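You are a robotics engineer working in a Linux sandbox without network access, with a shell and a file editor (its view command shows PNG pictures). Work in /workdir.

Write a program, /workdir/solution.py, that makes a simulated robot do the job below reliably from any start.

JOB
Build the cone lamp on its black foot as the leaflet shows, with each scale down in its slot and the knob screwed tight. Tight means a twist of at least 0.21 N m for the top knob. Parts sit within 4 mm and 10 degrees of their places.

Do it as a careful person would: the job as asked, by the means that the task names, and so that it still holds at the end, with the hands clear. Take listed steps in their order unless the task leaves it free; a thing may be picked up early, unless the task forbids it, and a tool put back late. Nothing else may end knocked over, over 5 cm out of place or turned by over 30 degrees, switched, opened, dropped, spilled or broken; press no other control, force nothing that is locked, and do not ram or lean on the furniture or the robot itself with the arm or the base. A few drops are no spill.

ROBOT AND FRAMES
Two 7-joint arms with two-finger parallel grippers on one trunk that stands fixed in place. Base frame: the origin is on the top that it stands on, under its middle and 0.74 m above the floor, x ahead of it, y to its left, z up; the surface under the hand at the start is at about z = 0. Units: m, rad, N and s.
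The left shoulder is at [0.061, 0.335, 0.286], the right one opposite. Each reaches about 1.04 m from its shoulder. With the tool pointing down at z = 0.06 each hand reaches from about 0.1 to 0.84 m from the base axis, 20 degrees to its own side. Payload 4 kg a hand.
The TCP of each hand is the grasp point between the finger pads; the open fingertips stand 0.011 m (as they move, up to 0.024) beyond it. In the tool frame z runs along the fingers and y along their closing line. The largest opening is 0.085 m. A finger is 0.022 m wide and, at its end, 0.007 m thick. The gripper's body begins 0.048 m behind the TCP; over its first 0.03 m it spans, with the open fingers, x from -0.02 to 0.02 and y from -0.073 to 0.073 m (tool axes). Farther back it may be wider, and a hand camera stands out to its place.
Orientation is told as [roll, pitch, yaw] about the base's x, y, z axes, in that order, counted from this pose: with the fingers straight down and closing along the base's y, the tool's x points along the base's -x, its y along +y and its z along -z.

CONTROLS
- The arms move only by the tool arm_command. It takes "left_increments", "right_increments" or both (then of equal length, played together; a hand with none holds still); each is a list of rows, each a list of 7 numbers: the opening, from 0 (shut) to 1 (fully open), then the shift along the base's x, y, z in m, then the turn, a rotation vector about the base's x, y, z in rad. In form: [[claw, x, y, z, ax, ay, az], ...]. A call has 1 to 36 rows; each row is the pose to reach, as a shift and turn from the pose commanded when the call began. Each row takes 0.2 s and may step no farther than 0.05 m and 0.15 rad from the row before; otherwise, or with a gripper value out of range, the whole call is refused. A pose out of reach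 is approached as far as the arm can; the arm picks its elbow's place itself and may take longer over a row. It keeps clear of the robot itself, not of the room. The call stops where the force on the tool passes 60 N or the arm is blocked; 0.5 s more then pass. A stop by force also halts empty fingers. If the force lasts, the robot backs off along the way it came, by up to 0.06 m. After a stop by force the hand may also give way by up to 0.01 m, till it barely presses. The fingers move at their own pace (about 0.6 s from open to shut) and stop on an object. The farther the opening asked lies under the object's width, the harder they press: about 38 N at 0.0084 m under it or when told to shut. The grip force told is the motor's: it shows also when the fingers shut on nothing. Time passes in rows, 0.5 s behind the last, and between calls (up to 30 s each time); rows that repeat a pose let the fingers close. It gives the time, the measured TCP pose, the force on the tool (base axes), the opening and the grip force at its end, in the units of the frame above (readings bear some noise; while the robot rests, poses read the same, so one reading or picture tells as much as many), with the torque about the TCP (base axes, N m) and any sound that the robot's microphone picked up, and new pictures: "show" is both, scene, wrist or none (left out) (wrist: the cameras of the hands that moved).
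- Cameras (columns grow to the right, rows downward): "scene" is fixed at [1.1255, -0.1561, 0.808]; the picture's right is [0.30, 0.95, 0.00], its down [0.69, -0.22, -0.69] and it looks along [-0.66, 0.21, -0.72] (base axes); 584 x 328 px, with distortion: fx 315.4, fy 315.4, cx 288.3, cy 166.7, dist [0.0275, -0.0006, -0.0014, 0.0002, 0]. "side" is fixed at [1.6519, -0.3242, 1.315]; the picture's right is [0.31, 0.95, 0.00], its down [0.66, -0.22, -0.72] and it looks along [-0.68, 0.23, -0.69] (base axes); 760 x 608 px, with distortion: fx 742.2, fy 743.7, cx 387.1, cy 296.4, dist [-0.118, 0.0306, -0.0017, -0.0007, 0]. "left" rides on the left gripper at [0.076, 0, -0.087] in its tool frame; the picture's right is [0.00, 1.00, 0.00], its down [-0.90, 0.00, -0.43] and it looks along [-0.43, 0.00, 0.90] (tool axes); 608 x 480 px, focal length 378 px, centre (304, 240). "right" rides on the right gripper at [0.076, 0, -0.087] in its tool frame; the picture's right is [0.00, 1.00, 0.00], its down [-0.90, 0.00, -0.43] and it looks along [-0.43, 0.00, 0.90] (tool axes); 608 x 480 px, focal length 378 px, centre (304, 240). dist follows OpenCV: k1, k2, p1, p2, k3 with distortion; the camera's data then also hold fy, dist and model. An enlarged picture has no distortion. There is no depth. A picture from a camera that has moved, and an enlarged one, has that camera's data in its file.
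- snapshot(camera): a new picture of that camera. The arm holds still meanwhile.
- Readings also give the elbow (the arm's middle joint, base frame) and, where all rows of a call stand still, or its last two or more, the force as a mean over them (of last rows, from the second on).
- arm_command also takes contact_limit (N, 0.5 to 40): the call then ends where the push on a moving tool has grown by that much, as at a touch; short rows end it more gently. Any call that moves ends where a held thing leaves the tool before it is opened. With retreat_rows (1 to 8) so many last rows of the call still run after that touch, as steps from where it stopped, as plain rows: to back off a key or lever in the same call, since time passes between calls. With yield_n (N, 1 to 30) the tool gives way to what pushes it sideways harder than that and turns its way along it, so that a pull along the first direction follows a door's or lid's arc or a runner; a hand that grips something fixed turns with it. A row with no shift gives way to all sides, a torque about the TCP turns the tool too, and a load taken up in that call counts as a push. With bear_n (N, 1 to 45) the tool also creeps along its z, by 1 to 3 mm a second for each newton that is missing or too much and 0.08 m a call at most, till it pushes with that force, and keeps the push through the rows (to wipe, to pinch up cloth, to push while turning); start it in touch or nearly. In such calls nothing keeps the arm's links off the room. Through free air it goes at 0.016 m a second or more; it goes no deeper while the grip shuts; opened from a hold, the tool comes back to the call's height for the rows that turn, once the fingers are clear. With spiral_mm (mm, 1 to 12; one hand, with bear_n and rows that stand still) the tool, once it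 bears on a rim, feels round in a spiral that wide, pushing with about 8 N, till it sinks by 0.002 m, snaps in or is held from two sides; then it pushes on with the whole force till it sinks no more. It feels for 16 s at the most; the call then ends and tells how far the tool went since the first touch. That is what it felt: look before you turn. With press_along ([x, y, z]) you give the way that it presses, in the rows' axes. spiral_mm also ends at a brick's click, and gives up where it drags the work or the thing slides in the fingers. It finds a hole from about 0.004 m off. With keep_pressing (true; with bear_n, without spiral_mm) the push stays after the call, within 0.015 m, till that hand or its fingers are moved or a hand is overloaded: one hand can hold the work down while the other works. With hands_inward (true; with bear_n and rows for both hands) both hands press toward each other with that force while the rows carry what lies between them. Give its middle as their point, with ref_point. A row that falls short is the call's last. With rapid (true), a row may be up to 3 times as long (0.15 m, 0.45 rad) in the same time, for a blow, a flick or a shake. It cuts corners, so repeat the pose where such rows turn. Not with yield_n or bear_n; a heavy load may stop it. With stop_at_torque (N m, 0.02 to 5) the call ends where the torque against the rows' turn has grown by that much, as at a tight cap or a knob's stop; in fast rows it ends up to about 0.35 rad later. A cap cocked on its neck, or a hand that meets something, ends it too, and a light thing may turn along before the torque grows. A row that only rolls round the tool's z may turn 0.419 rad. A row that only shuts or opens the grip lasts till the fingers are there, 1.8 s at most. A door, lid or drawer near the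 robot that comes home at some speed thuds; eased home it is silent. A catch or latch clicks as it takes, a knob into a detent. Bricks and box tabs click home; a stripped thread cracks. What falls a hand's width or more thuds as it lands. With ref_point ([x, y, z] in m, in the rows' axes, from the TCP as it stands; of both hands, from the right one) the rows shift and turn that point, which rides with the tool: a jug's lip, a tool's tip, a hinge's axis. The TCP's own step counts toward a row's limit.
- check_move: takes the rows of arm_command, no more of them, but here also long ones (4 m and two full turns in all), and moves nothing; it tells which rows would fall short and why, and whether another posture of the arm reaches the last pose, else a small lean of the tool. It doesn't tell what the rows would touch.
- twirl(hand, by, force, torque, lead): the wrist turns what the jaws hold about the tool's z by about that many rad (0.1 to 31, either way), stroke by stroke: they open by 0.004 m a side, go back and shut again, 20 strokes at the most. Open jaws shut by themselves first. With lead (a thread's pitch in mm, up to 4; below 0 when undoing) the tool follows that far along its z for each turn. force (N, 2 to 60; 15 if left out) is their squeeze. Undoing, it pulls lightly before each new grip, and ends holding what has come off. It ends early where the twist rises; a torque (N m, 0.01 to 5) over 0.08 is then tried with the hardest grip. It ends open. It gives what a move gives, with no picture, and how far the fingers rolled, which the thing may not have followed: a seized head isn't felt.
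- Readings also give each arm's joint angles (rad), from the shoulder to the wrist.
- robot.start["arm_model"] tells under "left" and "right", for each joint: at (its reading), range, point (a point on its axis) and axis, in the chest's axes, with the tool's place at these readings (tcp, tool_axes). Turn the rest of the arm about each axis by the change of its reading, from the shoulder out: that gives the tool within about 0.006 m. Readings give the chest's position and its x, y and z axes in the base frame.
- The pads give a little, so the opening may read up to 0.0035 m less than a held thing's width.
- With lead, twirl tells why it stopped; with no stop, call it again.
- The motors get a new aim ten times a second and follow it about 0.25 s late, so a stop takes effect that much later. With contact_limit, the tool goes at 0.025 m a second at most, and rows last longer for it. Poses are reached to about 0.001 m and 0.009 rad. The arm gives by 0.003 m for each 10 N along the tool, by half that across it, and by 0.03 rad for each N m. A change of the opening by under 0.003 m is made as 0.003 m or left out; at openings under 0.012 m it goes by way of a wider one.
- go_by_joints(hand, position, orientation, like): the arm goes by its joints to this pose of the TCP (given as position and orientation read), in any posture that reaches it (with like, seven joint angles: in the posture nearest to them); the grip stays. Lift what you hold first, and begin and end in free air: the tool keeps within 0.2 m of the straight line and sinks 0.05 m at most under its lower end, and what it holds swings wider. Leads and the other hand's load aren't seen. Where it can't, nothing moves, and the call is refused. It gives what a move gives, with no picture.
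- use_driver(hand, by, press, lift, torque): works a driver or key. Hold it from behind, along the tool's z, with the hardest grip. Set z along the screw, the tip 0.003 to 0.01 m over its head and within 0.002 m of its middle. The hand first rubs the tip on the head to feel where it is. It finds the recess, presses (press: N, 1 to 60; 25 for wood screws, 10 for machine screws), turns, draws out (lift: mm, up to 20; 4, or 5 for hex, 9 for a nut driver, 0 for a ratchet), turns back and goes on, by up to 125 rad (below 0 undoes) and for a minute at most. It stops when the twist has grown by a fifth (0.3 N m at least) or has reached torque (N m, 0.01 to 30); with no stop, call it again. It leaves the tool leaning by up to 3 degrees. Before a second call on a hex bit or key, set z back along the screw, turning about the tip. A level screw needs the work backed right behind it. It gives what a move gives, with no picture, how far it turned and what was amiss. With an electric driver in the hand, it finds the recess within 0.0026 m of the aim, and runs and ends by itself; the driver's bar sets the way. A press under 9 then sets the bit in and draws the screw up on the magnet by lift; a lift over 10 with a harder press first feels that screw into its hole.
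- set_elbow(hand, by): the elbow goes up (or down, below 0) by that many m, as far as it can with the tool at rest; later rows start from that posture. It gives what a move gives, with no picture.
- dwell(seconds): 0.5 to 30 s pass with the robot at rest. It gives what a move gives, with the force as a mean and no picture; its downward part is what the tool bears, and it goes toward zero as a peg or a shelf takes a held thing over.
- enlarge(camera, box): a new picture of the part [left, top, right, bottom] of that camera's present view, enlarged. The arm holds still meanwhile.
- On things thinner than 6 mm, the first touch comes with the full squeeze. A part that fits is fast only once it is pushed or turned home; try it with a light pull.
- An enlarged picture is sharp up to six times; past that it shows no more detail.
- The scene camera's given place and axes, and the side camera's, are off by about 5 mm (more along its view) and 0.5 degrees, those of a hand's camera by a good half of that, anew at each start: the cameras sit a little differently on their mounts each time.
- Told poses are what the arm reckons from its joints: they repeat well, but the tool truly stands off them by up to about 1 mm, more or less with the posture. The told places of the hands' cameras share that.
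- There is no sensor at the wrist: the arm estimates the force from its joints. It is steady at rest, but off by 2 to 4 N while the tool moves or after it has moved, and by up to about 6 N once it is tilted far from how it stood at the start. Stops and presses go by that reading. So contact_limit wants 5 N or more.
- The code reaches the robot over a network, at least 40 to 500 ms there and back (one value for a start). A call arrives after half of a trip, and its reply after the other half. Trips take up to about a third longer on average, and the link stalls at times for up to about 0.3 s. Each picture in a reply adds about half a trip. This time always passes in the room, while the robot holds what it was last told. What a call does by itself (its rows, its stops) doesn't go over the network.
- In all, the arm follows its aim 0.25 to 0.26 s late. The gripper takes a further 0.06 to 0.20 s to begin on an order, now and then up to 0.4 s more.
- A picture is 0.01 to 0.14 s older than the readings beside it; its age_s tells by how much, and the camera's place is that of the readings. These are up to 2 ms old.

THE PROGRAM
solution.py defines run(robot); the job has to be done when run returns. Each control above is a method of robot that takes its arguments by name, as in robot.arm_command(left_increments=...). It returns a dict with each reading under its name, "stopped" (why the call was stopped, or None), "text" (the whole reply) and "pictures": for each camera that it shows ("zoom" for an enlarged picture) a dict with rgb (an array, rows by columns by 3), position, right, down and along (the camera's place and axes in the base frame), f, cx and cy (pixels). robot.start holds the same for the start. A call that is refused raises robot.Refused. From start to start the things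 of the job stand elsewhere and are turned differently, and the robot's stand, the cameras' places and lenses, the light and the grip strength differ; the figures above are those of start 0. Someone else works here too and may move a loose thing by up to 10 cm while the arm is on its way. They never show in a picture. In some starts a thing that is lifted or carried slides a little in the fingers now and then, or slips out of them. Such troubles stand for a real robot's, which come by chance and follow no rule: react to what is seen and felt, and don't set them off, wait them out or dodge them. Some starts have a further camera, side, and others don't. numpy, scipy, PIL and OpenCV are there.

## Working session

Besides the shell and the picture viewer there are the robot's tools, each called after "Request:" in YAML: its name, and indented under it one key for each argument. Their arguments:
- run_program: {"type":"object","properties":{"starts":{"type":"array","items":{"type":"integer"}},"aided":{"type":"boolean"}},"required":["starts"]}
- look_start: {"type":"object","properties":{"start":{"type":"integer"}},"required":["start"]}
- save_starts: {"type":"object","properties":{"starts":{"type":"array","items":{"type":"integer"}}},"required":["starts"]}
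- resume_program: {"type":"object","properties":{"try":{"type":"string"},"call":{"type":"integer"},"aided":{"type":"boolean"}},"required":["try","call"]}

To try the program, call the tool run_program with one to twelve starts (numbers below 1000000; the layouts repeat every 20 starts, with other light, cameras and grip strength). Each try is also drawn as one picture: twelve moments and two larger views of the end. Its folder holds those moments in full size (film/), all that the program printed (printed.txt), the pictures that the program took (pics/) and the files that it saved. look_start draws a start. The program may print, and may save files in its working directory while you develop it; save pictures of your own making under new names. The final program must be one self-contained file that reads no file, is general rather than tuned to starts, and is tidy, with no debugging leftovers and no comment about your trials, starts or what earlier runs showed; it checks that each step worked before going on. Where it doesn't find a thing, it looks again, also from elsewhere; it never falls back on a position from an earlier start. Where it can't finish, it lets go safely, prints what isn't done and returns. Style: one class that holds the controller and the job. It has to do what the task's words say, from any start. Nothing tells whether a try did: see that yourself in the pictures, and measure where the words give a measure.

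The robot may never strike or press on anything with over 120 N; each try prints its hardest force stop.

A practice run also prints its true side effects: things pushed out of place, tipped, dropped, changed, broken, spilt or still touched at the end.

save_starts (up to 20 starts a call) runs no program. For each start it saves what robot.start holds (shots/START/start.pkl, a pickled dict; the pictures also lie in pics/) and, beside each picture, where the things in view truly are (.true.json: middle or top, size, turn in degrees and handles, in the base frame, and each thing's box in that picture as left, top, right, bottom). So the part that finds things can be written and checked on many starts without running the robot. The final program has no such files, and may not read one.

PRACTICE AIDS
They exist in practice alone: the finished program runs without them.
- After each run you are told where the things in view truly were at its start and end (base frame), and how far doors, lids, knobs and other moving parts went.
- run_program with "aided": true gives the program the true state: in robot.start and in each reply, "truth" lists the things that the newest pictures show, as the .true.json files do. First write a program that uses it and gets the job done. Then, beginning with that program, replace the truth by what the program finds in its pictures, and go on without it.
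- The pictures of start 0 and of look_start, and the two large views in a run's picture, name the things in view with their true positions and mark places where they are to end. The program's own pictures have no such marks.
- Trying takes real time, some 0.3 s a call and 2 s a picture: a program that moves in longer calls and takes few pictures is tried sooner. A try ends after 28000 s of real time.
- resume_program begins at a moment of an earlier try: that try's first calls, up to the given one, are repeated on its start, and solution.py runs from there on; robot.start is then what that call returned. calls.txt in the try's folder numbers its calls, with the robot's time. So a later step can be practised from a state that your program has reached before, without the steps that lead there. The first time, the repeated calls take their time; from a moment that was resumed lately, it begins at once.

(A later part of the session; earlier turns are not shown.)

```bash
cd /workdir && sed -n 248,264p src/e_job.py; echo ......; sed -n 520,780p src/e_job.py
```

```text
            entering = self.effort(hand, entry, balls, others if hooked else everything).max(0) + self.doubt(tools)
            fit = np.argsort(entering)[:30]
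            along = pose(*ways.T)[:, None] @ entry[:None if hooked else 1, None, fit]
            sliding = self.effort(hand, along, balls, others)
            efforts = np.maximum.accumulate(np.maximum(sliding[0], entering[fit]) + 100 * barred[:, None])
            costs = 4 * np.maximum(efforts, sliding.max(0))
            costs += (not hooked) * (3 - np.cos(4 * (heading(tools[fit]) - yaw)))
            costs += (200 * cramped + 10 * length(ways) + 100 * (length(shifts) < 0.03))[:, None]
            far, k = np.unravel_index(costs.argmin(), costs.shape)
            yield Record(cost=costs.min(), hand=hand, hooked=hooked, ends=ends[:, fit[k]], way=ways[far])

    # ------------------------------------------------------------ looking

    def look(self, hand, *things, margin=12 * MM):
        """A picture from a hand's camera: all of it, or enlarged round some things."""
        if things:
            eye = Record(T=self.tcp(hand) @ CAMERA @ hand.mount, f=378.0, centre=np.array([304, 240]))
......
            shape = join(top.shape, *heads, name=top.shape.name)
        else:
            tip = moved(inv(top.T) @ self.foot.T, POST_TIP)
            shape = join(FOOT_RIM if top is self.foot else top.shape, tip, name=top.shape.name)
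        guesses = top.T @ spread(x=(3 * MM, MM), y=(3 * MM, MM), rz=(turn, 0.02))
        fit = locate(shape, top.T, [view], guesses, (0.002, 0.002, 0.0004, 0.002, 0.002, turn / 2 + 0.004), MM,
                     self.screens(top))
        if merit(fit) < 0.18:
            return None
        self.shift(self.foot, pose(*(fit.T - top.T)[:2, 3]))
        self.shift(top, pose(*fit.T[:3, 3], rz=heading(fit.T)) @ inv(top.T) if top.seat else pose())
        return view

    def measure_hold(self, hand, view):
        """Finds how the load sits in the fingers now."""
        part, tcp = hand.load, self.tcp(hand)
        pads = pose(z=fingertip(hand.grips.width) - 6 * MM)
        shape, T, screens = moved(inv(pads) @ hand.hold, part.shape), tcp @ pads, self.screens(part)
        fit = kept = refine(shape, T, [view], (0.0005, 0.0007, 0.0005, 0.01, 0.02, 0.01), 1.5 * MM, screens)
        sunk = np.concatenate([pose(z=z * MM) @ T @ spread(x=(6 * MM, MM), z=(6 * MM, 2 * MM), ry=(0.06, 0.03))
                               for z in (0, -8, -16)])
        for swing in sorted(np.arange(-7, 8) * 0.15, key=abs):
            if abs(swing) < 0.35 or merit(fit) < 0.35:
                slid = locate(shape, T @ pose(ry=swing), [view], sunk @ pose(ry=swing),
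                              (0.003, 0.001, 0.003, 0.02, 0.1, 0.02), MM, screens)
                fit = slid if merit(slid) > max(merit(fit), merit(kept) + 0.1) else fit
        if merit(fit) < 0.3:
            raise RuntimeError(f"the {part.shape.name} doesn't show in the fingers")
        part.T = fit.T @ inv(pads) @ hand.hold
        self.measure_turn(part, view)
        hand.hold = inv(tcp) @ part.T

    # ------------------------------------------------------------ handling

    def take(self, part, goals, rise, grips=None):
        """Picks a part up in a way that suits one of the goals, and gives that plan."""
        plan = self.seize(part, goals, rise, grips)
        self.feel(plan.hand, pose(*(0.27 * plan.lift)) @ plan.hand.aim, 30)
        self.glide(plan.hand, pose(*plan.lift) @ part.origin @ plan.grip)
        return plan

    def seize(self, part, goals, rise, grips):
        for looks in range(6):
            plan = self.plan(part, goals, rise, grips)
            if plan.cost > TOO_COSTLY:
                if not looks:
                    self.search(part)
                raise RuntimeError(f"there is no way to bring the {part.shape.name} to its place")
            hand, lift, expected = plan.hand, pose(*plan.lift), part.T
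            self.travel(hand, lift @ part.T @ plan.grip, plan.grips.width + PLAY)
            if not self.inspect(hand, part):
                self.search(part)
            elif self.sits(part.T, expected, 8 * MM, 9 * DEG) and self.grasp(hand, part, plan.grips, plan.grip, lift):
                return plan
        raise RuntimeError(f"the {part.shape.name} could not be taken")

    def grasp(self, hand, part, grips, grip, lift):
        """Goes in and shuts the fingers; draws back if the part is not between them."""
        goal = part.T @ grip
        self.glide(hand, lift @ goal)
        self.feel(hand, goal)
        if norm(self.tcp(hand)[:3, 3] - goal[:3, 3]) < 4 * MM:
            self.set_fingers(hand, grips.width - 10 * MM)
            if max(grips.width - 4.5 * MM, SHUT) < self.width(hand) < grips.width + 2 * MM:
                hand.load, hand.hold, hand.grips = part, inv(self.tcp(hand)) @ part.T, grips
                part.origin, part.seat = part.T, None
                self.misgrips.clear()
                return True
        self.misgrips.append(goal)
        self.set_fingers(hand, grips.width + PLAY)
        self.glide(hand, lift @ goal)
        return False

    def release(self, hand, seat):
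        """Eases off, lets go and draws back."""
        self.feel(hand, pose(z=self.tcp(hand)[2, 3] - hand.aim[2, 3]) @ hand.aim, 30)
        hand.load.seat, hand.load = seat, None
        self.set_fingers(hand, hand.grips.width + PLAY)
        self.feel(hand, pose(z=15 * MM) @ hand.aim, 15)
        self.glide(hand, pose(z=0.035) @ hand.aim)

    def lower(self, hand, goal, entry):
        """Brings the load down through a mouth that it meets at entry above its goal.

        Where it binds, the hand follows the way it is pushed aside. Tells whether it is home.
        """
        final, height = goal @ inv(hand.hold), entry
        self.glide(hand, pose(z=entry + 3 * MM) @ final)
        for depth, step in ((entry - 7 * MM, 1.5 * MM), (3 * MM, 4 * MM), (-2.5 * MM, 1.5 * MM)):
            stalls = 0
            while height > depth + 1.5 * MM:
                self.feel(hand, pose(z=depth) @ final, 9, step)
                before, height = height, hand.load.T[2, 3] - goal[2, 3]
                if height < max(depth, 0.5 * MM) + 1.8 * MM:
                    break
                stalls += height > before - 0.5 * MM
                if stalls > 2 or height > entry - 0.5 * MM:
                    return False
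                final = pose(*(self.tcp(hand) - hand.aim)[:2, 3]) @ final
        return True

    def hover(self, hand, base, place, rise):
        """Holds the load over its place, with both freshly measured, and gives that place's pose."""
        for _ in range(3):
            over = pose(z=rise) @ base.T @ place @ inv(hand.hold)
            if base is self.foot:
                back, side = -unit(over[:3, 0] * (1, 1, 0)), over[:3, 1]
                over = min((pose(*(0.08 * (back + k * side))) @ over for k in (1, -1)),
                           key=lambda T: strain(hand.shoulder, T))
            self.travel(hand, over)
            if base.seat or base is self.foot:
                view = self.check_lamp(hand, hand.load)
            else:
                view = self.look(hand, hand.load)
            if view:
                self.measure_hold(hand, self.look(hand, hand.load) if base is self.foot else view)
                tools = pose(z=np.array([2 * MM, rise])) @ base.T @ place @ inv(hand.hold)
                if self.effort(hand, tools, hand_balls(hand.grips.width), self.obstacles(hand.load)).max() > TOO_COSTLY:
                    raise RuntimeError(f"the {hand.load.shape.name} has slid too far in the fingers")
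                self.glide(hand, tools[1])
                return base.T @ place
            self.follow(base)
        raise RuntimeError("the lamp doesn't show clearly")

    def put(self, hand, base, place, entry, rise):
        """Fits the load to a place on a thing and lets go; after a miss it looks again and aims aside."""
        part = hand.load
        for aside in MISSES:
            goal = self.hover(hand, base, place, rise)
            if self.lower(hand, pose(*(goal[:3, :2] @ aside * MM)) @ goal, entry):
                self.release(hand, base)
                part.T = pose(z=part.T[2, 3] - goal[2, 3]) @ goal
                return
            self.feel(hand, pose(z=goal[2, 3] + rise - part.T[2, 3]) @ hand.aim, 30)
        raise RuntimeError(f"the {part.shape.name} doesn't go in")

    def ease(self, hand, goals):
        """For each goal, the cost of bringing the load down there as it is held, and of letting go."""
        tools = DESCENT @ pose(z=2 * MM) @ goals @ inv(hand.hold)
        return self.effort(hand, tools, hand_balls(hand.grips.width + PLAY), self.obstacles(hand.load)).max(0)

    def set_down(self, hand):
        """Sets the load down on a free piece of the mat, upright if the hand can."""
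        places = np.concatenate(self.free_places(hand.load))
        costs = self.ease(hand, places) + 15 * (lean(places) > 1e-3)
        if costs.min() > TOO_COSTLY:
            return self.lay_down(hand)
        goal = places[costs.argmin()]
        self.travel(hand, pose(z=0.03) @ goal @ inv(hand.hold))
        self.measure_hold(hand, self.look(hand, hand.load))
        self.glide(hand, pose(z=0.012) @ goal @ inv(hand.hold))
        self.feel(hand, pose(z=-3 * MM) @ goal @ inv(hand.hold), 7, 1.5 * MM)
        self.release(hand, None)

    def lay_down(self, hand):
        """Lowers the load on to a free piece of the mat however it is held, and lets go."""
        part = hand.load
        overs = pose(*(self.free_places(part)[0][::12] - part.T)[:, :2, 3].T) @ hand.aim
        overs[:, 2, 3] += MAT_TOP + 0.03 - carry(part.T, part.shape.cloud)[:, 2].min()
        overs = (pose(z=np.arange(6) * 0.03)[:, None] @ overs).reshape(-1, 4, 4)
        over = overs[np.argmin(self.ease(hand, overs @ hand.hold) + 100 * overs[:, 2, 3])]
        self.travel(hand, over)
        self.feel(hand, pose(z=-0.06) @ over)
        part.seen = False
        self.release(hand, None)

    def vacant(self, base):
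        return np.delete(base.slots, [self.slot_of(scale) for scale in self.seated_on(base)], axis=0)

    def vacancies(self, *bases):
        return [(base, slot) for base in bases for slot in self.vacant(base)]

    def homes(self, part):
        """The vacant places for a part, each with the thing that has it; a scale may also go into any rack."""
        if not is_scale(part):
            return [(self.foot, place) for place in self.places(part)]
        rings = [ring for ring, kind in zip(self.rings, SCALES) if kind is part.shape and ring.seat]
        return self.vacancies(*self.racks, *rings)

    def places(self, part):
        """The poses on the foot in which a part rests on what is there already, or the knob on its thread."""
        if part is self.knob:
            return pose(z=THREAD_TOP, rz=np.arange(32) * 11.25 * DEG)
        height = FOOT_TOP + sum(below.shape.height for below in self.seated_on(self.foot) if below is not part)
        if part is self.sleeve:
            places = pose(z=height, rz=np.arange(32) * 11.25 * DEG)
            return np.concatenate([places, places @ pose(z=SLEEVE.height, rx=np.pi)])
        places = pose(z=height, rz=np.arange(30, 390, 60) * DEG)
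        if part.shape.fold == 3:  # the leaflet has one small scale pointing to its reader's right
            return places[np.cos(3 * heading(inv(self.kit) @ self.foot.T @ places)) < 0.1]
        return places

    def stow(self, hand):
        """Frees a hand: a scale goes into a vacant slot, in a rack if it can, and anything else on to the table."""
        if not is_scale(hand.load):
            return self.set_down(hand)
        homes = self.homes(hand.load)
        costs = self.ease(hand, np.array([base.T @ slot for base, slot in homes]))
        if costs.min() > TOO_COSTLY:
            return self.lay_down(hand)
        self.put(hand, *homes[np.argmin(costs + [8 * bool(base.seat) for base, _ in homes])], TAB, 0.02)

    def set_aside(self, part):
        """Brings a part toward a free piece of the mat: by carrying it there, from hand to hand, or by sliding it."""
        for places in self.free_places(part):
            cost = self.plan(part, places, 0.03).cost
            if cost < TOO_COSTLY:
                break
        if cost > TOO_COSTLY and self.makeshift(part):
            self.set_down(self.hand_over(part))
        elif cost < 10 or not (self.drag(part) or cost > TOO_COSTLY and self.uncover(part)):
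            self.set_down(self.take(part, places, 0.03).hand)

    def uncover(self, part):
        """Moves the scale that hangs nearest to a part to a rack's slot far off, and tells whether that can be done."""
        def distance(T):
            return norm((T @ pose(x=0.03) - part.T)[:2, 3])

        near = [scale for rack in self.racks for scale in self.seated_on(rack) if distance(scale.T) < 0.13]
        homes = [(rack, slot) for rack, slot in self.vacancies(*self.racks) if distance(rack.T @ slot) > 0.15]
        if not (near and homes):
            return False
        scale = min(near, key=lambda scale: distance(scale.T))
        self.move_up(scale, homes, scale.T)
        return True

    def drag(self, part):
        """Slides a part to where it is easier to take, and tells whether there is such a way."""
        best, before = min(self.drags(part), key=lambda choice: choice.cost), part.T
        if best.cost > TOO_COSTLY:
            return False
        hand, part.seen = best.hand, False
        self.misgrips.append(best.ends[0])
        self.travel(hand, best.ends[1], 0)
        if not best.hooked or self.inspect(hand, part):
            start, clear = pose(*(part.T - before)[:2, 3]) @ best.ends
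            self.glide(hand, clear)
            touched = not self.feel(hand, pose(z=-0.01 * best.hooked) @ start, 7 if best.hooked else 12, 2 * MM)
            if touched == best.hooked:
                start = pose(z=-1.5 * MM * best.hooked) @ hand.aim
                self.glide(hand, start)
                self.feel(hand, pose(*best.way) @ start, 14)
                slid = pose(*(hand.aim - start)[:2, 3])
                part.T, clear = slid @ part.T, slid @ clear if best.hooked else clear
                self.glide(hand, clear if best.hooked else start)
            self.glide(hand, clear)
        return True

    def makeshift(self, part):
        """The kind of makeshift by which a part is best taken, if any, with room for the other hand in its costs."""
        plans = [Record(cost=TOO_COSTLY, grips=None)]
        for kind in getattr(part.shape, "makeshifts", []):
            grips = part.shape.passing_grips
            room = np.min([clash(kind.tools, kind.width + PLAY, T, grips.width + PLAY) for T in grips.tools], 0)
            kind = Record(tools=kind.tools, width=kind.width, costs=kind.costs + room)
            plans.append(self.plan(part, part.T[None], 0.03, kind))
        return min(plans, key=lambda plan: plan.cost).grips

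    def meeting(self, giver, taker):
        """The giver's pose and the taker's grip with which the load passes best from hand to hand."""
        grips, tree = giver.load.shape.passing_grips, self.obstacles(giver.load)
```

```bash
cd /workdir && sed -n 780,1020p src/e_job.py
```

```text
        grips, tree = giver.load.shape.passing_grips, self.obstacles(giver.load)
        poses = pose(0.42, 0, 0.42) @ any_way(self.chance, 4000)
        giving, taking = poses[:, None] @ inv(giver.hold), poses[:, None] @ grips.tools
        costs = grips.costs + clash(grips.tools, grips.width + PLAY, inv(giver.hold), giver.grips.width + PLAY)
        for hand, tools, width in ((giver, giving, giver.grips.width), (taker, taking, grips.width)):
            costs = costs + self.effort(hand, tools, hand_balls(width), tree)
            costs += strain(hand.shoulder, tools @ pose(z=-0.11)) + 4 * tools[..., 1:3, 2] @ (hand.side, 0.5)
        if costs.min() > TOO_COSTLY:
            raise RuntimeError(f"the hands can't pass the {giver.load.shape.name} to each other")
        best, grip = np.unravel_index(costs.argmin(), costs.shape)
        return giving[best, 0], grips.tools[grip]

    def hand_over(self, part):
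        """Takes a part by a makeshift and passes it to the other hand, which it gives."""
        plan = self.take(part, part.T[None], 0.03, self.makeshift(part))
        giver, taker = sorted(self.hands, key=lambda hand: hand is not plan.hand)
        giving, grip = self.meeting(giver, taker)
        self.travel(giver, giving)
        with contextlib.suppress(RuntimeError):
            self.measure_hold(giver, self.look(giver, part))
        grips, origin = part.shape.passing_grips, part.origin
        self.go(taker, part.T @ grip @ pose(z=-0.11), grips.width + PLAY)
        for _ in range(2):
            lift = pose(*(-0.045 * (part.T @ grip)[:3, 2]))
            self.glide(taker, lift @ part.T @ grip)
            if not self.inspect(taker, part):
                raise RuntimeError(f"the {part.shape.name} doesn't show in the fingers")
            giver.hold = inv(self.tcp(giver)) @ part.T
        if not self.grasp(taker, part, grips, grip, lift):
            raise RuntimeError(f"the {part.shape.name} could not be handed over")
        giver.load, part.origin = None, origin
        self.set_fingers(giver, giver.grips.width + PLAY)
        self.glide(giver, giver.aim @ pose(z=-0.11))
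        return taker

    def recover(self):
        """Empties the hands."""
        for hand in self.hands:
            with contextlib.suppress(RuntimeError):
                if hand.load:
                    self.stow(hand)
            if hand.load:
                self.lay_down(hand)

    def attempt(self, step, *arguments, tries=8):
        """Runs a step, and begins it anew where it went wrong."""
        for tries_left in reversed(range(tries)):
            try:
                self.recover()
                return step(*arguments)
            except self.troubles as trouble:
                if not tries_left:
                    raise
                print(f"Trying again: {trouble}.")

    # ------------------------------------------------------------ the steps of the leaflet

    def make_reachable(self, part, goals, rise, limit=TOO_COSTLY, scene=None):
        """Finds a loose part if it is lost, and moves it or what is in its way until it can be brought to a goal."""
        for bound in (limit, limit, limit, TOO_COSTLY, TOO_COSTLY):
            if not part.seen:
                self.search(part)
            if part.seat or self.plan(part, goals, rise, scene=scene).cost < bound:
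                return
            self.set_aside(part)

    def thread(self, part):
        """Puts the sleeve or a ring on the post, down to what is there already."""
        places = self.places(part)
        height = places[0, 2, 3]
        rise = POST_TOP + 0.014 - height
        self.make_reachable(part, self.foot.T @ places, rise)
        if not part.seat:
            plan = self.take(part, self.foot.T @ places, rise)
            self.put(plan.hand, self.foot, places[plan.index], HEX_TOP - height, rise)
        part.T = pose(*self.foot.T[:2, 3], height, rz=heading(part.T))
        self.things.sort(key=lambda thing: thing is part)
        hand = self.nearest_hand(part)
        self.set_fingers(hand, WIDEST)
        if not self.check_lamp(hand, turn=0.1 * bool(part.shape.fold)):
            part.seat, part.seen = None, False
            raise RuntimeError(f"the {part.shape.name} doesn't show on the post")

    def nearest_hand(self, thing):
        return min(self.hands, key=lambda hand: norm((hand.aim - thing.T)[:3, 3]))

    def clear_round_foot(self):
        """Moves the loose parts to which the shade would bar the way; one that can't be moved yet waits its turn."""
        goals = self.foot.T @ pose(z=POST_TOP, rz=np.arange(12) * 30 * DEG)
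        for tier, part in enumerate((*self.rings[1:], self.knob), 1):
            later = self.others(self.sleeve, *self.rings[:tier], *itertools.chain(*self.scales[:tier]))
            with contextlib.suppress(*self.troubles):
                self.attempt(self.make_reachable, part, goals, 0.01, 5, [*later, Record(shape=SHADE, T=self.foot.T)],
                             tries=3)

    def insert_scale(self, ring, scales):
        """Brings the next scale to a slot of its ring; one that can't go there is put into a better place first."""
        waiting, slots = [scale for scale in scales if scale.seat is not ring], self.vacant(ring)
        for scale in waiting:
            if not scale.seat:
                return self.retrieve(scale)
        if not waiting:
            return
        costs = np.minimum([[plan.cost for plan in self.plans(scale, ring.T @ slots, 0.02)] for scale in waiting], 100)
        k, slot = min(zip(*linear_sum_assignment(costs)), key=lambda pair: costs[pair])
        scale = waiting[k]
        if costs[k, slot] > TOO_COSTLY:
            return self.move_up(scale, self.vacancies(*self.racks), ring.T @ slots[slot])
        hand = self.take(scale, ring.T @ slots[[slot]], 0.02).hand
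        self.put(hand, ring, slots[slot], TAB, 0.02)
        self.set_fingers(hand, WIDEST)
        if not self.confirm(scale, self.check_lamp(hand, scale, turn=0.08) or self.look(hand, scale)):
            raise RuntimeError(f"a {scale.shape.name} doesn't sit in its slot")

    def move_up(self, scale, homes, goal):
        """Puts a scale into that one of some homes from which it is best brought to a goal."""
        if not homes:
            raise RuntimeError(f"there is no way to bring the {scale.shape.name} to its place")
        places = np.array([rack.T @ slot for rack, slot in homes])
        onward = [self.plan(Record(shape=scale.shape, T=T, seat=scale.seat), goal[None], 0.02).cost for T in places]
        best = np.argmin(np.add(onward, [plan.cost for plan in self.plans(scale, places, 0.02)]))
        self.put(self.take(scale, places[[best]], 0.02).hand, *homes[best], TAB, 0.02)

    def retrieve(self, scale):
        """Finds a fallen scale and puts it into a vacant slot; where its head is out of reach it changes hands."""
        self.search(scale)
        if scale.seat:
            return
        for base, slot in self.homes(scale):
            if base.seat and self.sits(scale.T, base.T @ slot, 8.5 * MM, 25 * DEG):
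                return self.straighten(scale, base, slot)
        goals, grips = np.array([base.T @ slot for base, slot in self.homes(scale)]), scale.shape.steep_grips
        if self.plan(scale, goals, 0.02, grips).cost < TOO_COSTLY:
            self.stow(self.take(scale, goals, 0.02, grips).hand)
        elif self.makeshift(scale):
            self.stow(self.hand_over(scale))
        elif not (self.drag(scale) or self.uncover(scale)):
            raise RuntimeError(f"there is no way to take the fallen {scale.shape.name}")

    def straighten(self, scale, ring, slot):
        """Pushes a scale home that stands cocked in a slot; a pull would take the ring along."""
        goal = ring.T @ slot
        hand = self.seize(scale, goal[None], 0.02, scale.shape.steep_grips).hand
        for height in (scale.T[2, 3] - goal[2, 3], -2.5 * MM):
            self.feel(hand, pose(z=height) @ goal @ inv(hand.hold), 9, 1.5 * MM)
        self.release(hand, ring)

    def confirm(self, scale, view):
        """Tells whether a scale shows down in its slot; if it doesn't, it counts as loose."""
        slot = scale.seat.T @ scale.seat.slots[self.slot_of(scale)]
        fit = refine(scale.shape, slot, [view], (0.001, 0.001, 0.003, 0.03, 0.05, 0.03), 2 * MM, self.screens(scale))
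        scale.T = fit.T
        if merit(fit) < 0.3 or not self.sits(fit.T, slot):
            scale.seat = None
        return bool(scale.seat)

    def review(self, ring):
        """Looks at a full ring from above, and tells whether all its scales sit in their slots."""
        hand, scales = self.nearest_hand(ring), self.seated_on(ring)
        self.station(hand, *ring.T[:2, 3], 0.42, hand.side * 135)
        if not self.check_lamp(hand, turn=0.08):
            self.follow(ring)
        view = self.look(hand, *scales)
        return all([self.confirm(scale, view) for scale in scales])

    def fill(self, tier):
        """Brings scales to a ring until all its slots are seen to hold one."""
        ring, scales = self.rings[tier], self.scales[tier]
        for _ in range(3 * len(scales) + 3):
            if len(self.vacant(ring)):
                self.attempt(self.insert_scale, ring, scales)
            elif self.attempt(self.review, ring):
                return
        raise RuntimeError(f"not all {scales[0].shape.name}s sit in their slots")

    def set_knob(self):
        """Slips the knob over the stud, down to where the thread begins."""
        places, rise = self.places(self.knob), POST_TOP + 0.014 - THREAD_TOP
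        self.make_reachable(self.knob, self.foot.T @ places, rise)
        if self.knob.seat:
            return
        plan = self.take(self.knob, self.foot.T @ places, rise)
        hand = plan.hand
        for _ in range(4):
            final = self.hover(hand, self.foot, places[plan.index], rise) @ inv(hand.hold)
            self.glide(hand, pose(z=rise - 0.011) @ final)
            self.feel(hand, pose(z=-2 * MM) @ final, 7, 2 * MM)
            if self.knob.T[2, 3] > THREAD_TOP + 3 * MM:
                self.move(hand, np.array([hand.aim] * 3), bear_n=8, spiral_mm=3, press_along=[0, 0, -1])
            if self.knob.T[2, 3] < THREAD_TOP + 3 * MM:
                return self.release(hand, self.foot)
            self.feel(hand, pose(z=rise) @ final, 30)
        raise RuntimeError("the knob doesn't go over the stud")

    def tighten_knob(self):
        """Turns the knob down until it is seen on its seat and has taken the twist."""
        grips, tight = KNOB.turning_grips, False
        for _ in range(8):
            self.knob.T = pose(*self.knob.T[:3, 3], rz=heading(self.knob.T))
            plan = self.plan(self.knob, self.knob.T[None], 0.03, grips)
            hand, grip = plan.hand, pose(rz=heading(self.knob.T)) @ plan.grip
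            self.travel(hand, pose(z=0.03) @ self.knob.T @ plan.grip, grips.width + PLAY)
            if not self.inspect(hand, self.knob):
                self.follow(self.foot)
                continue
            if tight and self.knob.T[2, 3] < HEX_TOP + 2 * MM:
                return
            self.glide(hand, pose(*self.knob.T[:3, 3]) @ grip)
            reply = self.call("twirl", hand=hand.name, by=25, torque=TWIST, lead=1)
            tight = "torque asked for" in (reply["stopped"] or "")
            hand.aim, hand.trust, hand.opening = self.tcp(hand), 1, max(self.width(hand), grips.width + PLAY)
            self.knob.T[2, 3] = max(hand.aim[2, 3] - grip[2, 3], HEX_TOP)
            self.glide(hand, pose(z=0.03) @ hand.aim @ pose(rz=-0.2 * hand.side * self.joints(hand)[6]))
        raise RuntimeError("the knob is not tight")

    def build(self):
        """Does the job; where it can't go on, it lets go and tells what is left."""
        steps = [("finding the parts", partial(self.attempt, self.survey)),
                 ("making room", self.clear_round_foot),
                 ("the sleeve", lambda: self.attempt(self.thread, self.sleeve))]
        for tier, (plate, kind) in enumerate(zip(RINGS, SCALES)):
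            steps += [(f"the {plate.name}", lambda tier=tier: self.attempt(self.thread, self.rings[tier])),
                      (f"the {kind.name}s", partial(self.fill, tier))]
        steps += [("the knob", partial(self.attempt, self.set_knob)),
                  ("tightening the knob", partial(self.attempt, self.tighten_knob))]
        try:
            while steps:
                steps[0][1]()
                steps.pop(0)
            print("The lamp is built and the knob is tight.")
        except self.troubles as trouble:
            print(f"Stopping: {trouble}. Not done: {', '.join(name for name, _ in steps)}.")
        self.withdraw()

    def withdraw(self):
        """Leaves both hands empty and clear of everything."""
        for step in (self.recover, *(partial(self.park, hand) for hand in self.hands)):
            with contextlib.suppress(*self.troubles):
                step()
```

```bash
cd /workdir && cat dev.py; cat x14.py; cat x15.py; cat vo.py; cat sm.sh; cat t27.py
```

```text
# ======== DEV
import sys, time, traceback, pickle, os
from PIL import Image
np.set_printoptions(precision=1, suppress=True, linewidth=200)
LOG = None
def log(*a):
    print(*a, file=LOG, flush=True)
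def six(T): return np.r_[twist(T)[:3] * 1000, twist(T)[3:] / DEG]
def where(T): return f"{(T[:3,3]*1000).round(1)} yaw {heading(T)/DEG:.1f} lean {lean(T)/DEG:.1f}"
def draw(v, shape, T, im, others=()):
    E = visible(v, shape, T, others)
    if len(E) < 1: return
    f = probe(v, E, T, 2); e = misfit(v, E, T, f); ok = (np.abs(e) < 1.2) & (f[2] > .3)
    for u, o in zip(project(v, carry(T, E[:, :3])), ok): cv2.circle(im, (int(u[0]*16), int(u[1]*16)), 14, (0,255,0) if o else (255,0,255), -1, cv2.LINE_AA, 4)
import builtins
def print(*a, **k):
    builtins.print(*a, **k)
    if 'file' not in k and LOG: log('  SAY', *a)
_refine, _locate, _detect = refine, locate, detect
DEPTH = [0]
def _wrap(f, tag):
    def g(shape, *a, **k):
        DEPTH[0] += 1
        try: r = f(shape, *a, **k)
        finally: DEPTH[0] -= 1
        out = r
        if tag == 'tumbled': r = max(r, key=weight, default=NO_FIT)
        if DEPTH[0] == 0 and LOG and len(a[0] if tag in ('detect', 'tumbled') else a[1]) and shape is not POST_TIP and not (shape is FOOT_RIM and tag != 'detect'):
            views = a[0] if tag in ('detect', 'tumbled') else a[1]
            d = where(r.T) if tag in ('detect', 'tumbled') else six(inv(a[0]) @ r.T)
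            if tag == 'tumbled': d = f"{(r.T[:3,3]*1000).round()} {Rotation.from_matrix(r.T[:3,:3]).as_euler('ZYX',degrees=True).round()} weight {weight(r):.2f}"
            log(f"    {tag} {getattr(shape,'name','held')} v{views[-1].n} {d} share {r.share:.2f} n {r.count}")
            others = a[-1] if isinstance(a[-1], list) else ()
            for v in views:
                if not hasattr(v, 'im'): v.im = (255*(v.rgb/255.)**(1/1.4)).astype(np.uint8)
                if tag != 'locate' or hasattr(shape, 'name'):
                    draw(v, shape, r.T, v.im, others)
                Image.fromarray(v.im).save(f'v{v.n}.jpg', quality=88)
        return out
    return g
refine, locate, detect = _wrap(_refine, 'refine'), _wrap(_locate, 'locate'), _wrap(_detect, 'detect')
tumbled = _wrap(tumbled, 'tumbled')
ALL = [FOOT, SLEEVE, KNOB, LEAFLET, *RINGS, *SCALES, *(r.board for r in RACKS), PEG]
class Dev(Lamp):
    calls = 0; nv = 0
    def call(self, control, **k):
        r = Lamp.call(self, control, **k); self.calls += 1
        if control == 'arm_command':
            h = self.hands['right_increments' in k]
            print(self.calls, h.name, *r[h.name + '_joint angles'], '|', *r[h.name + '_position'], '|', *posture(h.shoulder, self.tcp(h)).round(2), '|', *r[h.name + '_elbow'], file=JOINTS, flush=True)
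        extra = [l for l in r['text'].split('\n') if l.strip() and not l.startswith(('left_', 'right_', 'chest', 't:', 'left joints', 'right joints', 'stopped in row', 'hardest press', 'stops so far'))]
        if control not in ('snapshot', 'enlarge') and (r.get('stopped') or extra): log(f"      #{self.calls} {control} {(r.get('stopped') or '').replace('the force on the tool changed by as much as was asked; the commanded pose now lies on the row'+chr(39)+'s line, as far along as the tool got','touch')} {extra}")
        return r
    def save(self):
        class P(pickle.Pickler):
            def persistent_id(s, o): return next((i for i, x in enumerate(ALL) if o is x), None)
        with open(f'state{self.calls}.pkl', 'wb') as f: P(f).dump({k: v for k, v in self.__dict__.items() if k not in ('robot', 'readings', 'cpu', 'troubles')})
    def restore(self, path):
        class U(pickle.Unpickler):
            def persistent_load(s, i): return ALL[i]
        self.__dict__.update(U(open(path, 'rb')).load())
        for t in self.things: t.__dict__.setdefault('seen', True)
    def look(self, hand, *things, **k):
        v = Lamp.look(self, hand, *things, **k); self.nv += 1; v.n = self.nv
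        pickle.dump(dict(rgb=v.rgb, T=v.T, told=v.told, f=v.f, centre=v.centre, fingers=v.fingers, tcp=self.tcp(hand), hand=hand.name, hold=hand.hold if hand.load else None,
                         things=[(t.shape.name, t.T) for t in self.things]), open(f'v{v.n}.pkl', 'wb'))
        return v
    def feel(self, hand, goal, *a, **k):
        r = Lamp.feel(self, hand, goal, *a, **k); T = self.tcp(hand)
        log(f"    feel #{self.calls} {r} off {(T[:3,3]-goal[:3,3])*1000} F {np.array(self.readings[hand.name+'_force'])} M {np.array(self.readings[hand.name+'_wrist_torque'])*10}")
        return r
    def grasp(self, hand, *a):
        r = Lamp.grasp(self, hand, *a)
        log(f"    grip {r} w {self.width(hand)*1000:.1f} f {self.readings[hand.name+'_finger_force']} F {np.array(self.readings[hand.name+'_force'])}")
        return r
    def plan(self, part, *a, **k):
        p = Lamp.plan(self, part, *a, **k)
        if sys._getframe(1).f_code.co_name not in ('take', 'make_reachable', 'set_aside', 'retrieve'): pass
        elif p.cost < np.inf: log(f"   plan {part.shape.name} at {where(part.T)}: {p.hand.name} cost {p.cost:.1f} tool lean {180-lean(part.T@p.grip)/DEG:.0f} lift {p.lift*1000} posture {posture(p.hand.shoulder, part.T@p.grip)[3:]}")
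        else: log(f"   plan {part.shape.name} at {where(part.T)}: none")
        return p
    def proof(self, part, T):
        r = Lamp.proof(self, part, T); log(f'   proof {part.shape.name} {where(r[1])} kit {carry(inv(self.kit),r[1][None,:3,3])*1000} moved {norm((r[1]-T)[:3,3])*1000:.1f} {r[0]:.2f}'); return r
    def calibrate(self, hand):
        Lamp.calibrate(self, hand); log(f"  cal {hand.name} mount {twist(hand.mount)*1000} post {where(self.foot.T)}")
def _step(name):
    def g(self, *a, **k):
        log(f"{name} {a[0].shape.name if a and hasattr(a[0],'shape') and hasattr(a[0].shape,'name') else ''} #{self.calls} t={self.readings['t']:.0f} cpu={time.process_time()-self.cpu:.0f}")
        if name in ('thread', 'insert_scale', 'set_knob', 'tighten_knob', 'review', 'clear_round_foot', 'retrieve'): self.save()
        return getattr(Lamp, name)(self, *a, **k)
    setattr(Dev, name, g)
for _n in STEPS: _step(_n)
def run(robot):
    global LOG, JOINTS
    JOINTS = open('joints.txt', 'w')
    cv2.setNumThreads(1); LOG = open('log.txt', 'w')
    d = Dev(robot); d.cpu = time.process_time()
    try: MAIN(d)
    except Exception: log(traceback.format_exc()); print('EXC', traceback.format_exc().strip().split('\n')[-1])
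    log(f"end #{d.calls} t={d.readings['t']:.0f} cpu={time.process_time()-d.cpu:.0f}")
def inject(d, rng):
    """d.doom=part: it is let fall after a random number of rows of its next carry"""
    plain_move=d.move; d.doom=None; d.rows=0
    def move(hand,poses,**k):
        if hand.load is not None and hand.load is d.doom and not k and hand.aim[2,3]>.05:
            if len(poses)>=d.rows:
                d.doom=None; plain_move(hand,poses[:max(d.rows,1)])
                part=hand.load; log('DROP',part.shape.name,where(part.T),'kit',carry(inv(d.kit),part.T[None,:3,3])*1000); hand.load=None
                hand.opening=hand.grips.width+0.012; plain_move(hand,np.array([hand.aim]*4)); hand.load=part; d.lose(hand)
            d.rows-=len(poses)
        return plain_move(hand,poses,**k)
    d.__dict__['move']=move
def _save(self):
    class P(pickle.Pickler):
        def persistent_id(s, o): return next((i for i, x in enumerate(ALL) if o is x), None)
    with open(f'state{self.calls}.pkl', 'wb') as f: P(f).dump({k: v for k, v in self.__dict__.items() if k not in ('robot', 'readings', 'cpu', 'troubles', 'move', 'grasp')})
Dev.save=_save
def _drags(self,part):
    r=list(Lamp.drags(self,part)); b=min(r,key=lambda c:c.cost); self.save()
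    log(f'   drags {part.shape.name} kit {carry(inv(self.kit),part.T[None,:3,3])*1000} cost {b.cost:.1f} {b.hand.name} hooked {b.hooked} way {b.way@self.kit[:3,:3]*1000} lean {180-lean(b.ends[0])/DEG:.0f}'); return r
Dev.drags=_drags
def quiet():
    global print
    print=lambda *a,**k: builtins.print(*a,**k) if 'file' in k else log('  SAY',*a)
def MAIN(d):
    quiet(); rng=np.random.default_rng(int(d.robot.start['pictures']['left']['rgb'].astype(int).sum())); inject(d,rng)
    plain=d.grasp
    def grasp(hand,part,*a):
        r=plain(hand,part,*a); d.doom=None; d.late=False
        if r and rng.random()<(0.08 if is_scale(part) else 0.2 if part.shape.fold==6 else 0.45):
            if rng.random()<.25: d.late=True
            else: d.doom=part; d.rows=int(rng.integers(2,11))
        return r
    d.__dict__['grasp']=grasp
    def hover(self,hand,*a):
        r=Lamp.hover(self,hand,*a)
        if self.late: self.late=False; self.doom=hand.load; self.rows=0; self.glide(hand,hand.aim)
        return r
    Dev.hover=hover
    d.build()
def MAIN(d):
    d.restore('/workdir/runs/054_start216/state468.pkl')
    try: d.fill(0); print('filled')
    except RuntimeError as e: print('giveup',e)
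    d.withdraw()
"""offline access to the views that dev.py saved"""
import os
os.environ["OPENBLAS_NUM_THREADS"]="1"
import pickle,glob,sys
from PIL import Image
exec(compile(''.join(open(f).read() for f in sorted(glob.glob('/workdir/src/[a-e]_*.py'))),'src','exec'))
np.set_printoptions(precision=2,suppress=True,linewidth=200);cv2.setNumThreads(1)
SHAPES={s.name:s for s in(FOOT,SLEEVE,KNOB,*RINGS,*SCALES,LEAFLET,PEG,RACKS[0].board)}
def V(run,n):
    d=pickle.load(open(glob.glob(f'/workdir/runs/{run}*')[0]+f'/v{n}.pkl','rb'));v=Record(**d);v.slopes={}
    v.root=cv2.GaussianBlur(np.sqrt(v.rgb.astype(np.float32)+8),(0,0),0.8);return v
def six(T): return np.r_[twist(T)[:3]*1000,twist(T)[3:]/DEG]
def where(T): return f"{(T[:3,3]*1000).round(1)} yaw {heading(T)/DEG:.1f} lean {lean(T)/DEG:.1f}"
def draw(v,shape,T,im=None,gain=1.4,others=(),r=14):
    if im is None: im=(255*(v.rgb/255.)**(1/gain)).astype(np.uint8)
    E=visible(v,shape,T,others)
    if len(E)<1: return im
    f=probe(v,E,T,2);e=misfit(v,E,T,f);ok=(np.abs(e)<1.2)&(f[2]>.3)
    for u,o in zip(project(v,carry(T,E[:,:3])),ok): cv2.circle(im,(int(u[0]*16),int(u[1]*16)),r,(0,255,0) if o else (255,0,255),-1,cv2.LINE_AA,4)
    return im
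def sheet(ims,cols=3,w=608,h=480,names=None):
    out=np.zeros((h*((len(ims)+cols-1)//cols),w*cols,3),np.uint8)
    for i,im in enumerate(ims):
        k=min(w/im.shape[1],h/im.shape[0]);im=cv2.resize(im,None,fx=k,fy=k,interpolation=cv2.INTER_AREA)[:h,:w].copy()
        if names: cv2.putText(im,str(names[i]),(3,14),0,.45,(0,255,255),1,cv2.LINE_AA)
        out[h*(i//cols):h*(i//cols)+im.shape[0],w*(i%cols):w*(i%cols)+im.shape[1]]=im
    Image.fromarray(out).save('/workdir/v/a.png')
def fitparams(make,p0,views,Ts,free,reach=(2,1,.6,.4),others=()):
    """make(p)->shape with the same number of edges; Ts one per view or a single one; free: indices of pose coords"""
    p=np.array(p0,float);n=len(p);one=not isinstance(Ts,list);Ts=[Ts] if one else Ts
    for r in reach:
        S=make(p);dE=[]
        for i in range(n):
            q=p.copy();q[i]+=1e-4;dE.append((make(q).edges-S.edges)/1e-4)
        dE=np.array(dE);obs=[]
        S.edges=np.c_[S.edges,np.arange(len(S.edges))]
        for k,v in enumerate(views):
            T=Ts[0 if one else k];E=visible(v,S,T,others)
            if len(E)<8: continue
            idx=E[:,13].astype(int);E=E[:,:13];f=probe(v,E,T,max(2,r*MM*resolution(v,T)));obs.append((v,0 if one else k,idx,f))
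        def P(x,k):
            s=np.zeros(6);s[free]=x[n+k*len(free):n+(k+1)*len(free)]*1e-3;return Ts[k]@pose(*s)
        def res(x):
            E=S.edges[:,:13]+np.tensordot(x[:n],dE,1)
            return np.concatenate([misfit(v,E[idx],P(x,k),f)*f[2]/np.sqrt(f[2]**2+.5) for v,k,idx,f in obs]+[x[:n]*.05])
        x=least_squares(res,np.zeros(n+len(free)*len(Ts)),loss='cauchy',f_scale=.7).x;p+=x[:n];Ts=[P(x,k) for k in range(len(Ts))]
    return p,(Ts[0] if one else Ts)
ALL = [FOOT, SLEEVE, KNOB, LEAFLET, *RINGS, *SCALES, *(r.board for r in RACKS), PEG]
def state(run,n):
    class U(pickle.Unpickler):
        def persistent_load(s,i): return ALL[i]
    d=Lamp.__new__(Lamp); d.misgrips=[]; d.__dict__.update(U(open(glob.glob(f'/workdir/runs/{run}*')[0]+f'/state{n}.pkl','rb')).load()); return d
#!/bin/bash
# sm.sh RUN [lines]: short story of each try of a run
for f in /workdir/runs/$1*/log.txt; do echo "== $(basename $(dirname $f))"; grep -E '^(DROP|GIVE|   drags|   proof|  SAY|hand_over|uncover|lay_down|end|Trace)|passed its limit' $f | grep -v slipped | sed -E 's/\[[-0-9. ]+\] yaw [-0-9.]+ //; s/ +/ /g; s/SAY Trying again/AGAIN/' | uniq | cut -c1-120 | head -${2:-16}; done
from vo import *
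import time, multiprocessing as mp
which=sys.argv[1]
run,n={'knob':('040_start119',544),'ring':('040_start119',None),'sleeve':('040_start119',None),'medium':('040_start119',None)}[which]
import re
L=open('runs/040_start119/log.txt').read()
if n is None: n=int(re.search(r'thread '+{'ring':'small ring','sleeve':'sleeve','medium':'medium ring'}[which]+r' #(\d+)',L)[1])
def job(xy):
    d=state(run,n); part={'knob':d.knob,'ring':d.rings[2],'sleeve':d.sleeve,'medium':d.rings[1]}[which]
    rng=np.random.default_rng(abs(hash(xy))%10000)
    rest=part.shape.rests[rng.choice([0,1,2,2,2]) if which=='knob' else -1][0]
    T=pose(z=MAT_TOP,rz=rng.uniform(0,7))@rest; c=carry(T,part.shape.cloud).mean(0)
    part.T=d.kit@pose(xy[0]-c[0],xy[1]-c[1])@T
    if d.obstacles(part).query(carry(part.T,part.shape.cloud))[0].min()<2*MM or norm((part.T-d.foot.T)[:2,3])<.05: return '#'
    goals=d.foot.T@pose(z=POST_TOP,rz=np.arange(12)*30*DEG)
    if which=='sleeve': goals=np.concatenate([goals,goals@pose(z=SLEEVE.height,rx=np.pi)])
    u=0
    for k in range(6):
        if d.plan(part,goals,.01).cost<TOO_COSTLY or d.plan(part,np.concatenate(d.free_places(part)),.03).cost<TOO_COSTLY or d.makeshift(part): return 'u' if u else '.12345'[k]
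        b=min(d.drags(part),key=lambda c:c.cost)
        d.move_up=lambda s,*a: d.things.__setitem__(slice(None),d.others(s))
        if b.cost>TOO_COSTLY and d.uncover(part): u=1; continue
        if b.cost>TOO_COSTLY: return 'X' if k==0 else 'x'
        part.T=pose(*(b.way-.02*unit(b.way)*(not b.hooked)))@part.T
    return '6'
if __name__=='__main__':
    xs=np.arange(-.39,.40,.03); ys=np.arange(.15,-.16,-.03); t=time.time()
    with mp.Pool(os.cpu_count()) as p: r=p.map(job,[(x,y) for y in ys for x in xs],1)
    print(which,round(time.time()-t)); print('\n'.join(' '.join(r[i*len(xs):(i+1)*len(xs)]) for i in range(len(ys))))
```

```bash
cd /workdir && ls runs/056_start236/pics | grep png | tail -60 | tr '\n' ' '; cat pics.py; nproc; grep -n -E "DROP|proof|drags|SAY" runs/051_start125/log.txt | head -40
```

```text
691_zoom.png 695_zoom.png 701_zoom.png 713_zoom.png 725_left.png 730_left.png 734_left.png 739_left.png 743_left.png 750_zoom.png 754_zoom.png 759_zoom.png 763_zoom.png 769_left.png 774_left.png 778_left.png 783_left.png 788_left.png 794_zoom.png 798_zoom.png 803_zoom.png 807_zoom.png 813_left.png 819_left.png 823_left.png 828_left.png 832_left.png 838_zoom.png 842_zoom.png 847_zoom.png 851_zoom.png 858_left.png 863_left.png 867_left.png 872_left.png 876_left.png 882_zoom.png 886_zoom.png 891_zoom.png 895_zoom.png 901_left.png 906_left.png 913_left.png 918_left.png 922_left.png 928_zoom.png 932_zoom.png 938_zoom.png 942_zoom.png 947_left.png 952_left.png 956_left.png 961_left.png 965_left.png 971_zoom.png 979_zoom.png 984_zoom.png 988_zoom.png 993_left.png 998_left.png import sys,glob,numpy as np,cv2
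from PIL import Image
d=glob.glob(f'/workdir/runs/{sys.argv[1]}*')[0]; c=int(sys.argv[2]); ns=sys.argv[3:]
w,h=1500//c,1200//c
W=Image.new('RGB',(w*c,h*((len(ns)+c-1)//c)))
for i,n in enumerate(ns):
    f=sorted(glob.glob(f'{d}/pics/{int(n):03d}_*.png'))[0]
    a=(255*(np.array(Image.open(f).convert('RGB'))/255.)**0.7).astype(np.uint8); im=Image.fromarray(a); im.thumbnail((w,h)); a=np.array(im)
    cv2.putText(a,n,(3,14),0,.5,(0,255,255),1,cv2.LINE_AA); W.paste(Image.fromarray(a),(i%c*w,i//c*h))
W.save('/workdir/v/a.png')
2
183:  SAY Trying again: the large scale has slid too far in the fingers.
287:DROP medium scale [248.9 217.8 256.2] yaw -45.1 lean 0.8 kit [[-308.7   -0.3  256.2]]
289:  SAY Trying again: the medium scale slipped out of the fingers.
309:   proof medium scale [296.8 153.9  -6.2] yaw 158.4 lean 88.3 kit [[-229.6  -11.7   -6.2]] moved 0.9 0.53
312:   drags medium scale kit [[-229.6  -11.7   -6.2]] cost 118.0 right hooked False way [0. 0. 0.] lean 0
342:   proof medium scale [296.9 154.4  -6.4] yaw 170.6 lean 88.4 kit [[-229.9  -11.3   -6.4]] moved 2.3 0.51
354:   proof medium scale [311.2 150.3  25.4] yaw 165.2 lean 141.8 kit [[-216.9   -4.    25.4]] moved 0.5 0.65
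357:   drags medium scale kit [[-216.9   -4.    25.4]] cost 19.3 right hooked False way [  0. -60.   0.] lean 0
379:   proof medium scale [339.3 186.9  25.4] yaw -149.2 lean 142.1 kit [[-222.9   41.7   25.4]] moved 0.7 0.64
382:   drags medium scale kit [[-222.9   41.7   25.4]] cost 122.5 right hooked False way [0. 0. 0.] lean 0
412:   proof medium scale [339.3 186.7  25.2] yaw -149.8 lean 142.0 kit [[-222.8   41.6   25.2]] moved 1.5 0.63
415:   drags medium scale kit [[-222.8   41.6   25.2]] cost 122.5 right hooked False way [0. 0. 0.] lean 0
417:  SAY Trying again: there is no way to take the fallen medium scale.
431:   proof medium scale [339.2 187.1  25.4] yaw -148.9 lean 141.9 kit [[-223.2   41.8   25.4]] moved 2.5 0.64
434:   drags medium scale kit [[-223.2   41.8   25.4]] cost 122.3 left hooked False way [0. 0. 0.] lean 62
436:  SAY Trying again: there is no way to take the fallen medium scale.
450:   proof medium scale [339.1 186.8  25.1] yaw -149.3 lean 142.0 kit [[-223.    41.5   25.1]] moved 1.5 0.65
453:   drags medium scale kit [[-223.    41.5   25.1]] cost 122.4 right hooked False way [0. 0. 0.] lean 0
455:  SAY Trying again: there is no way to take the fallen medium scale.
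469:   proof medium scale [339.3 187.   25.4] yaw -149.3 lean 142.0 kit [[-223.    41.8   25.4]] moved 0.8 0.63
472:   drags medium scale kit [[-223.    41.8   25.4]] cost 122.4 right hooked False way [0. 0. 0.] lean 0
474:  SAY Trying again: there is no way to take the fallen medium scale.
488:   proof medium scale [339.1 186.9  25.4] yaw -149.3 lean 142.0 kit [[-223.1   41.6   25.4]] moved 1.8 0.64
491:   drags medium scale kit [[-223.1   41.6   25.4]] cost 122.3 left hooked False way [0. 0. 0.] lean 62
493:  SAY Trying again: there is no way to take the fallen medium scale.
507:   proof medium scale [339.2 186.9  25.4] yaw -149.3 lean 142.0 kit [[-223.    41.6   25.4]] moved 1.6 0.64
510:   drags medium scale kit [[-223.    41.6   25.4]] cost 122.4 right hooked False way [0. 0. 0.] lean 0
512:  SAY Trying again: there is no way to take the fallen medium scale.
526:   proof medium scale [339.4 186.5  25.6] yaw -149.8 lean 142.0 kit [[-222.6   41.5   25.6]] moved 1.8 0.63
529:   drags medium scale kit [[-222.6   41.5   25.6]] cost 122.5 right hooked False way [0. 0. 0.] lean 0
531:  SAY Trying again: there is no way to take the fallen medium scale.
545:   proof medium scale [339.2 186.8  25.3] yaw -149.2 lean 142.0 kit [[-222.9   41.6   25.3]] moved 2.1 0.64
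548:   drags medium scale kit [[-222.9   41.6   25.3]] cost 122.5 right hooked False way [0. 0. 0.] lean 0
550:  SAY Stopping: there is no way to take the fallen medium scale. Not done: the medium scales, the small ring, the small scales, the knob, tightening the knob.
```

```bash
cd /workdir && python pics.py 056_start236 3 947 952 956 971 979 984
```

```text
(no output)
```

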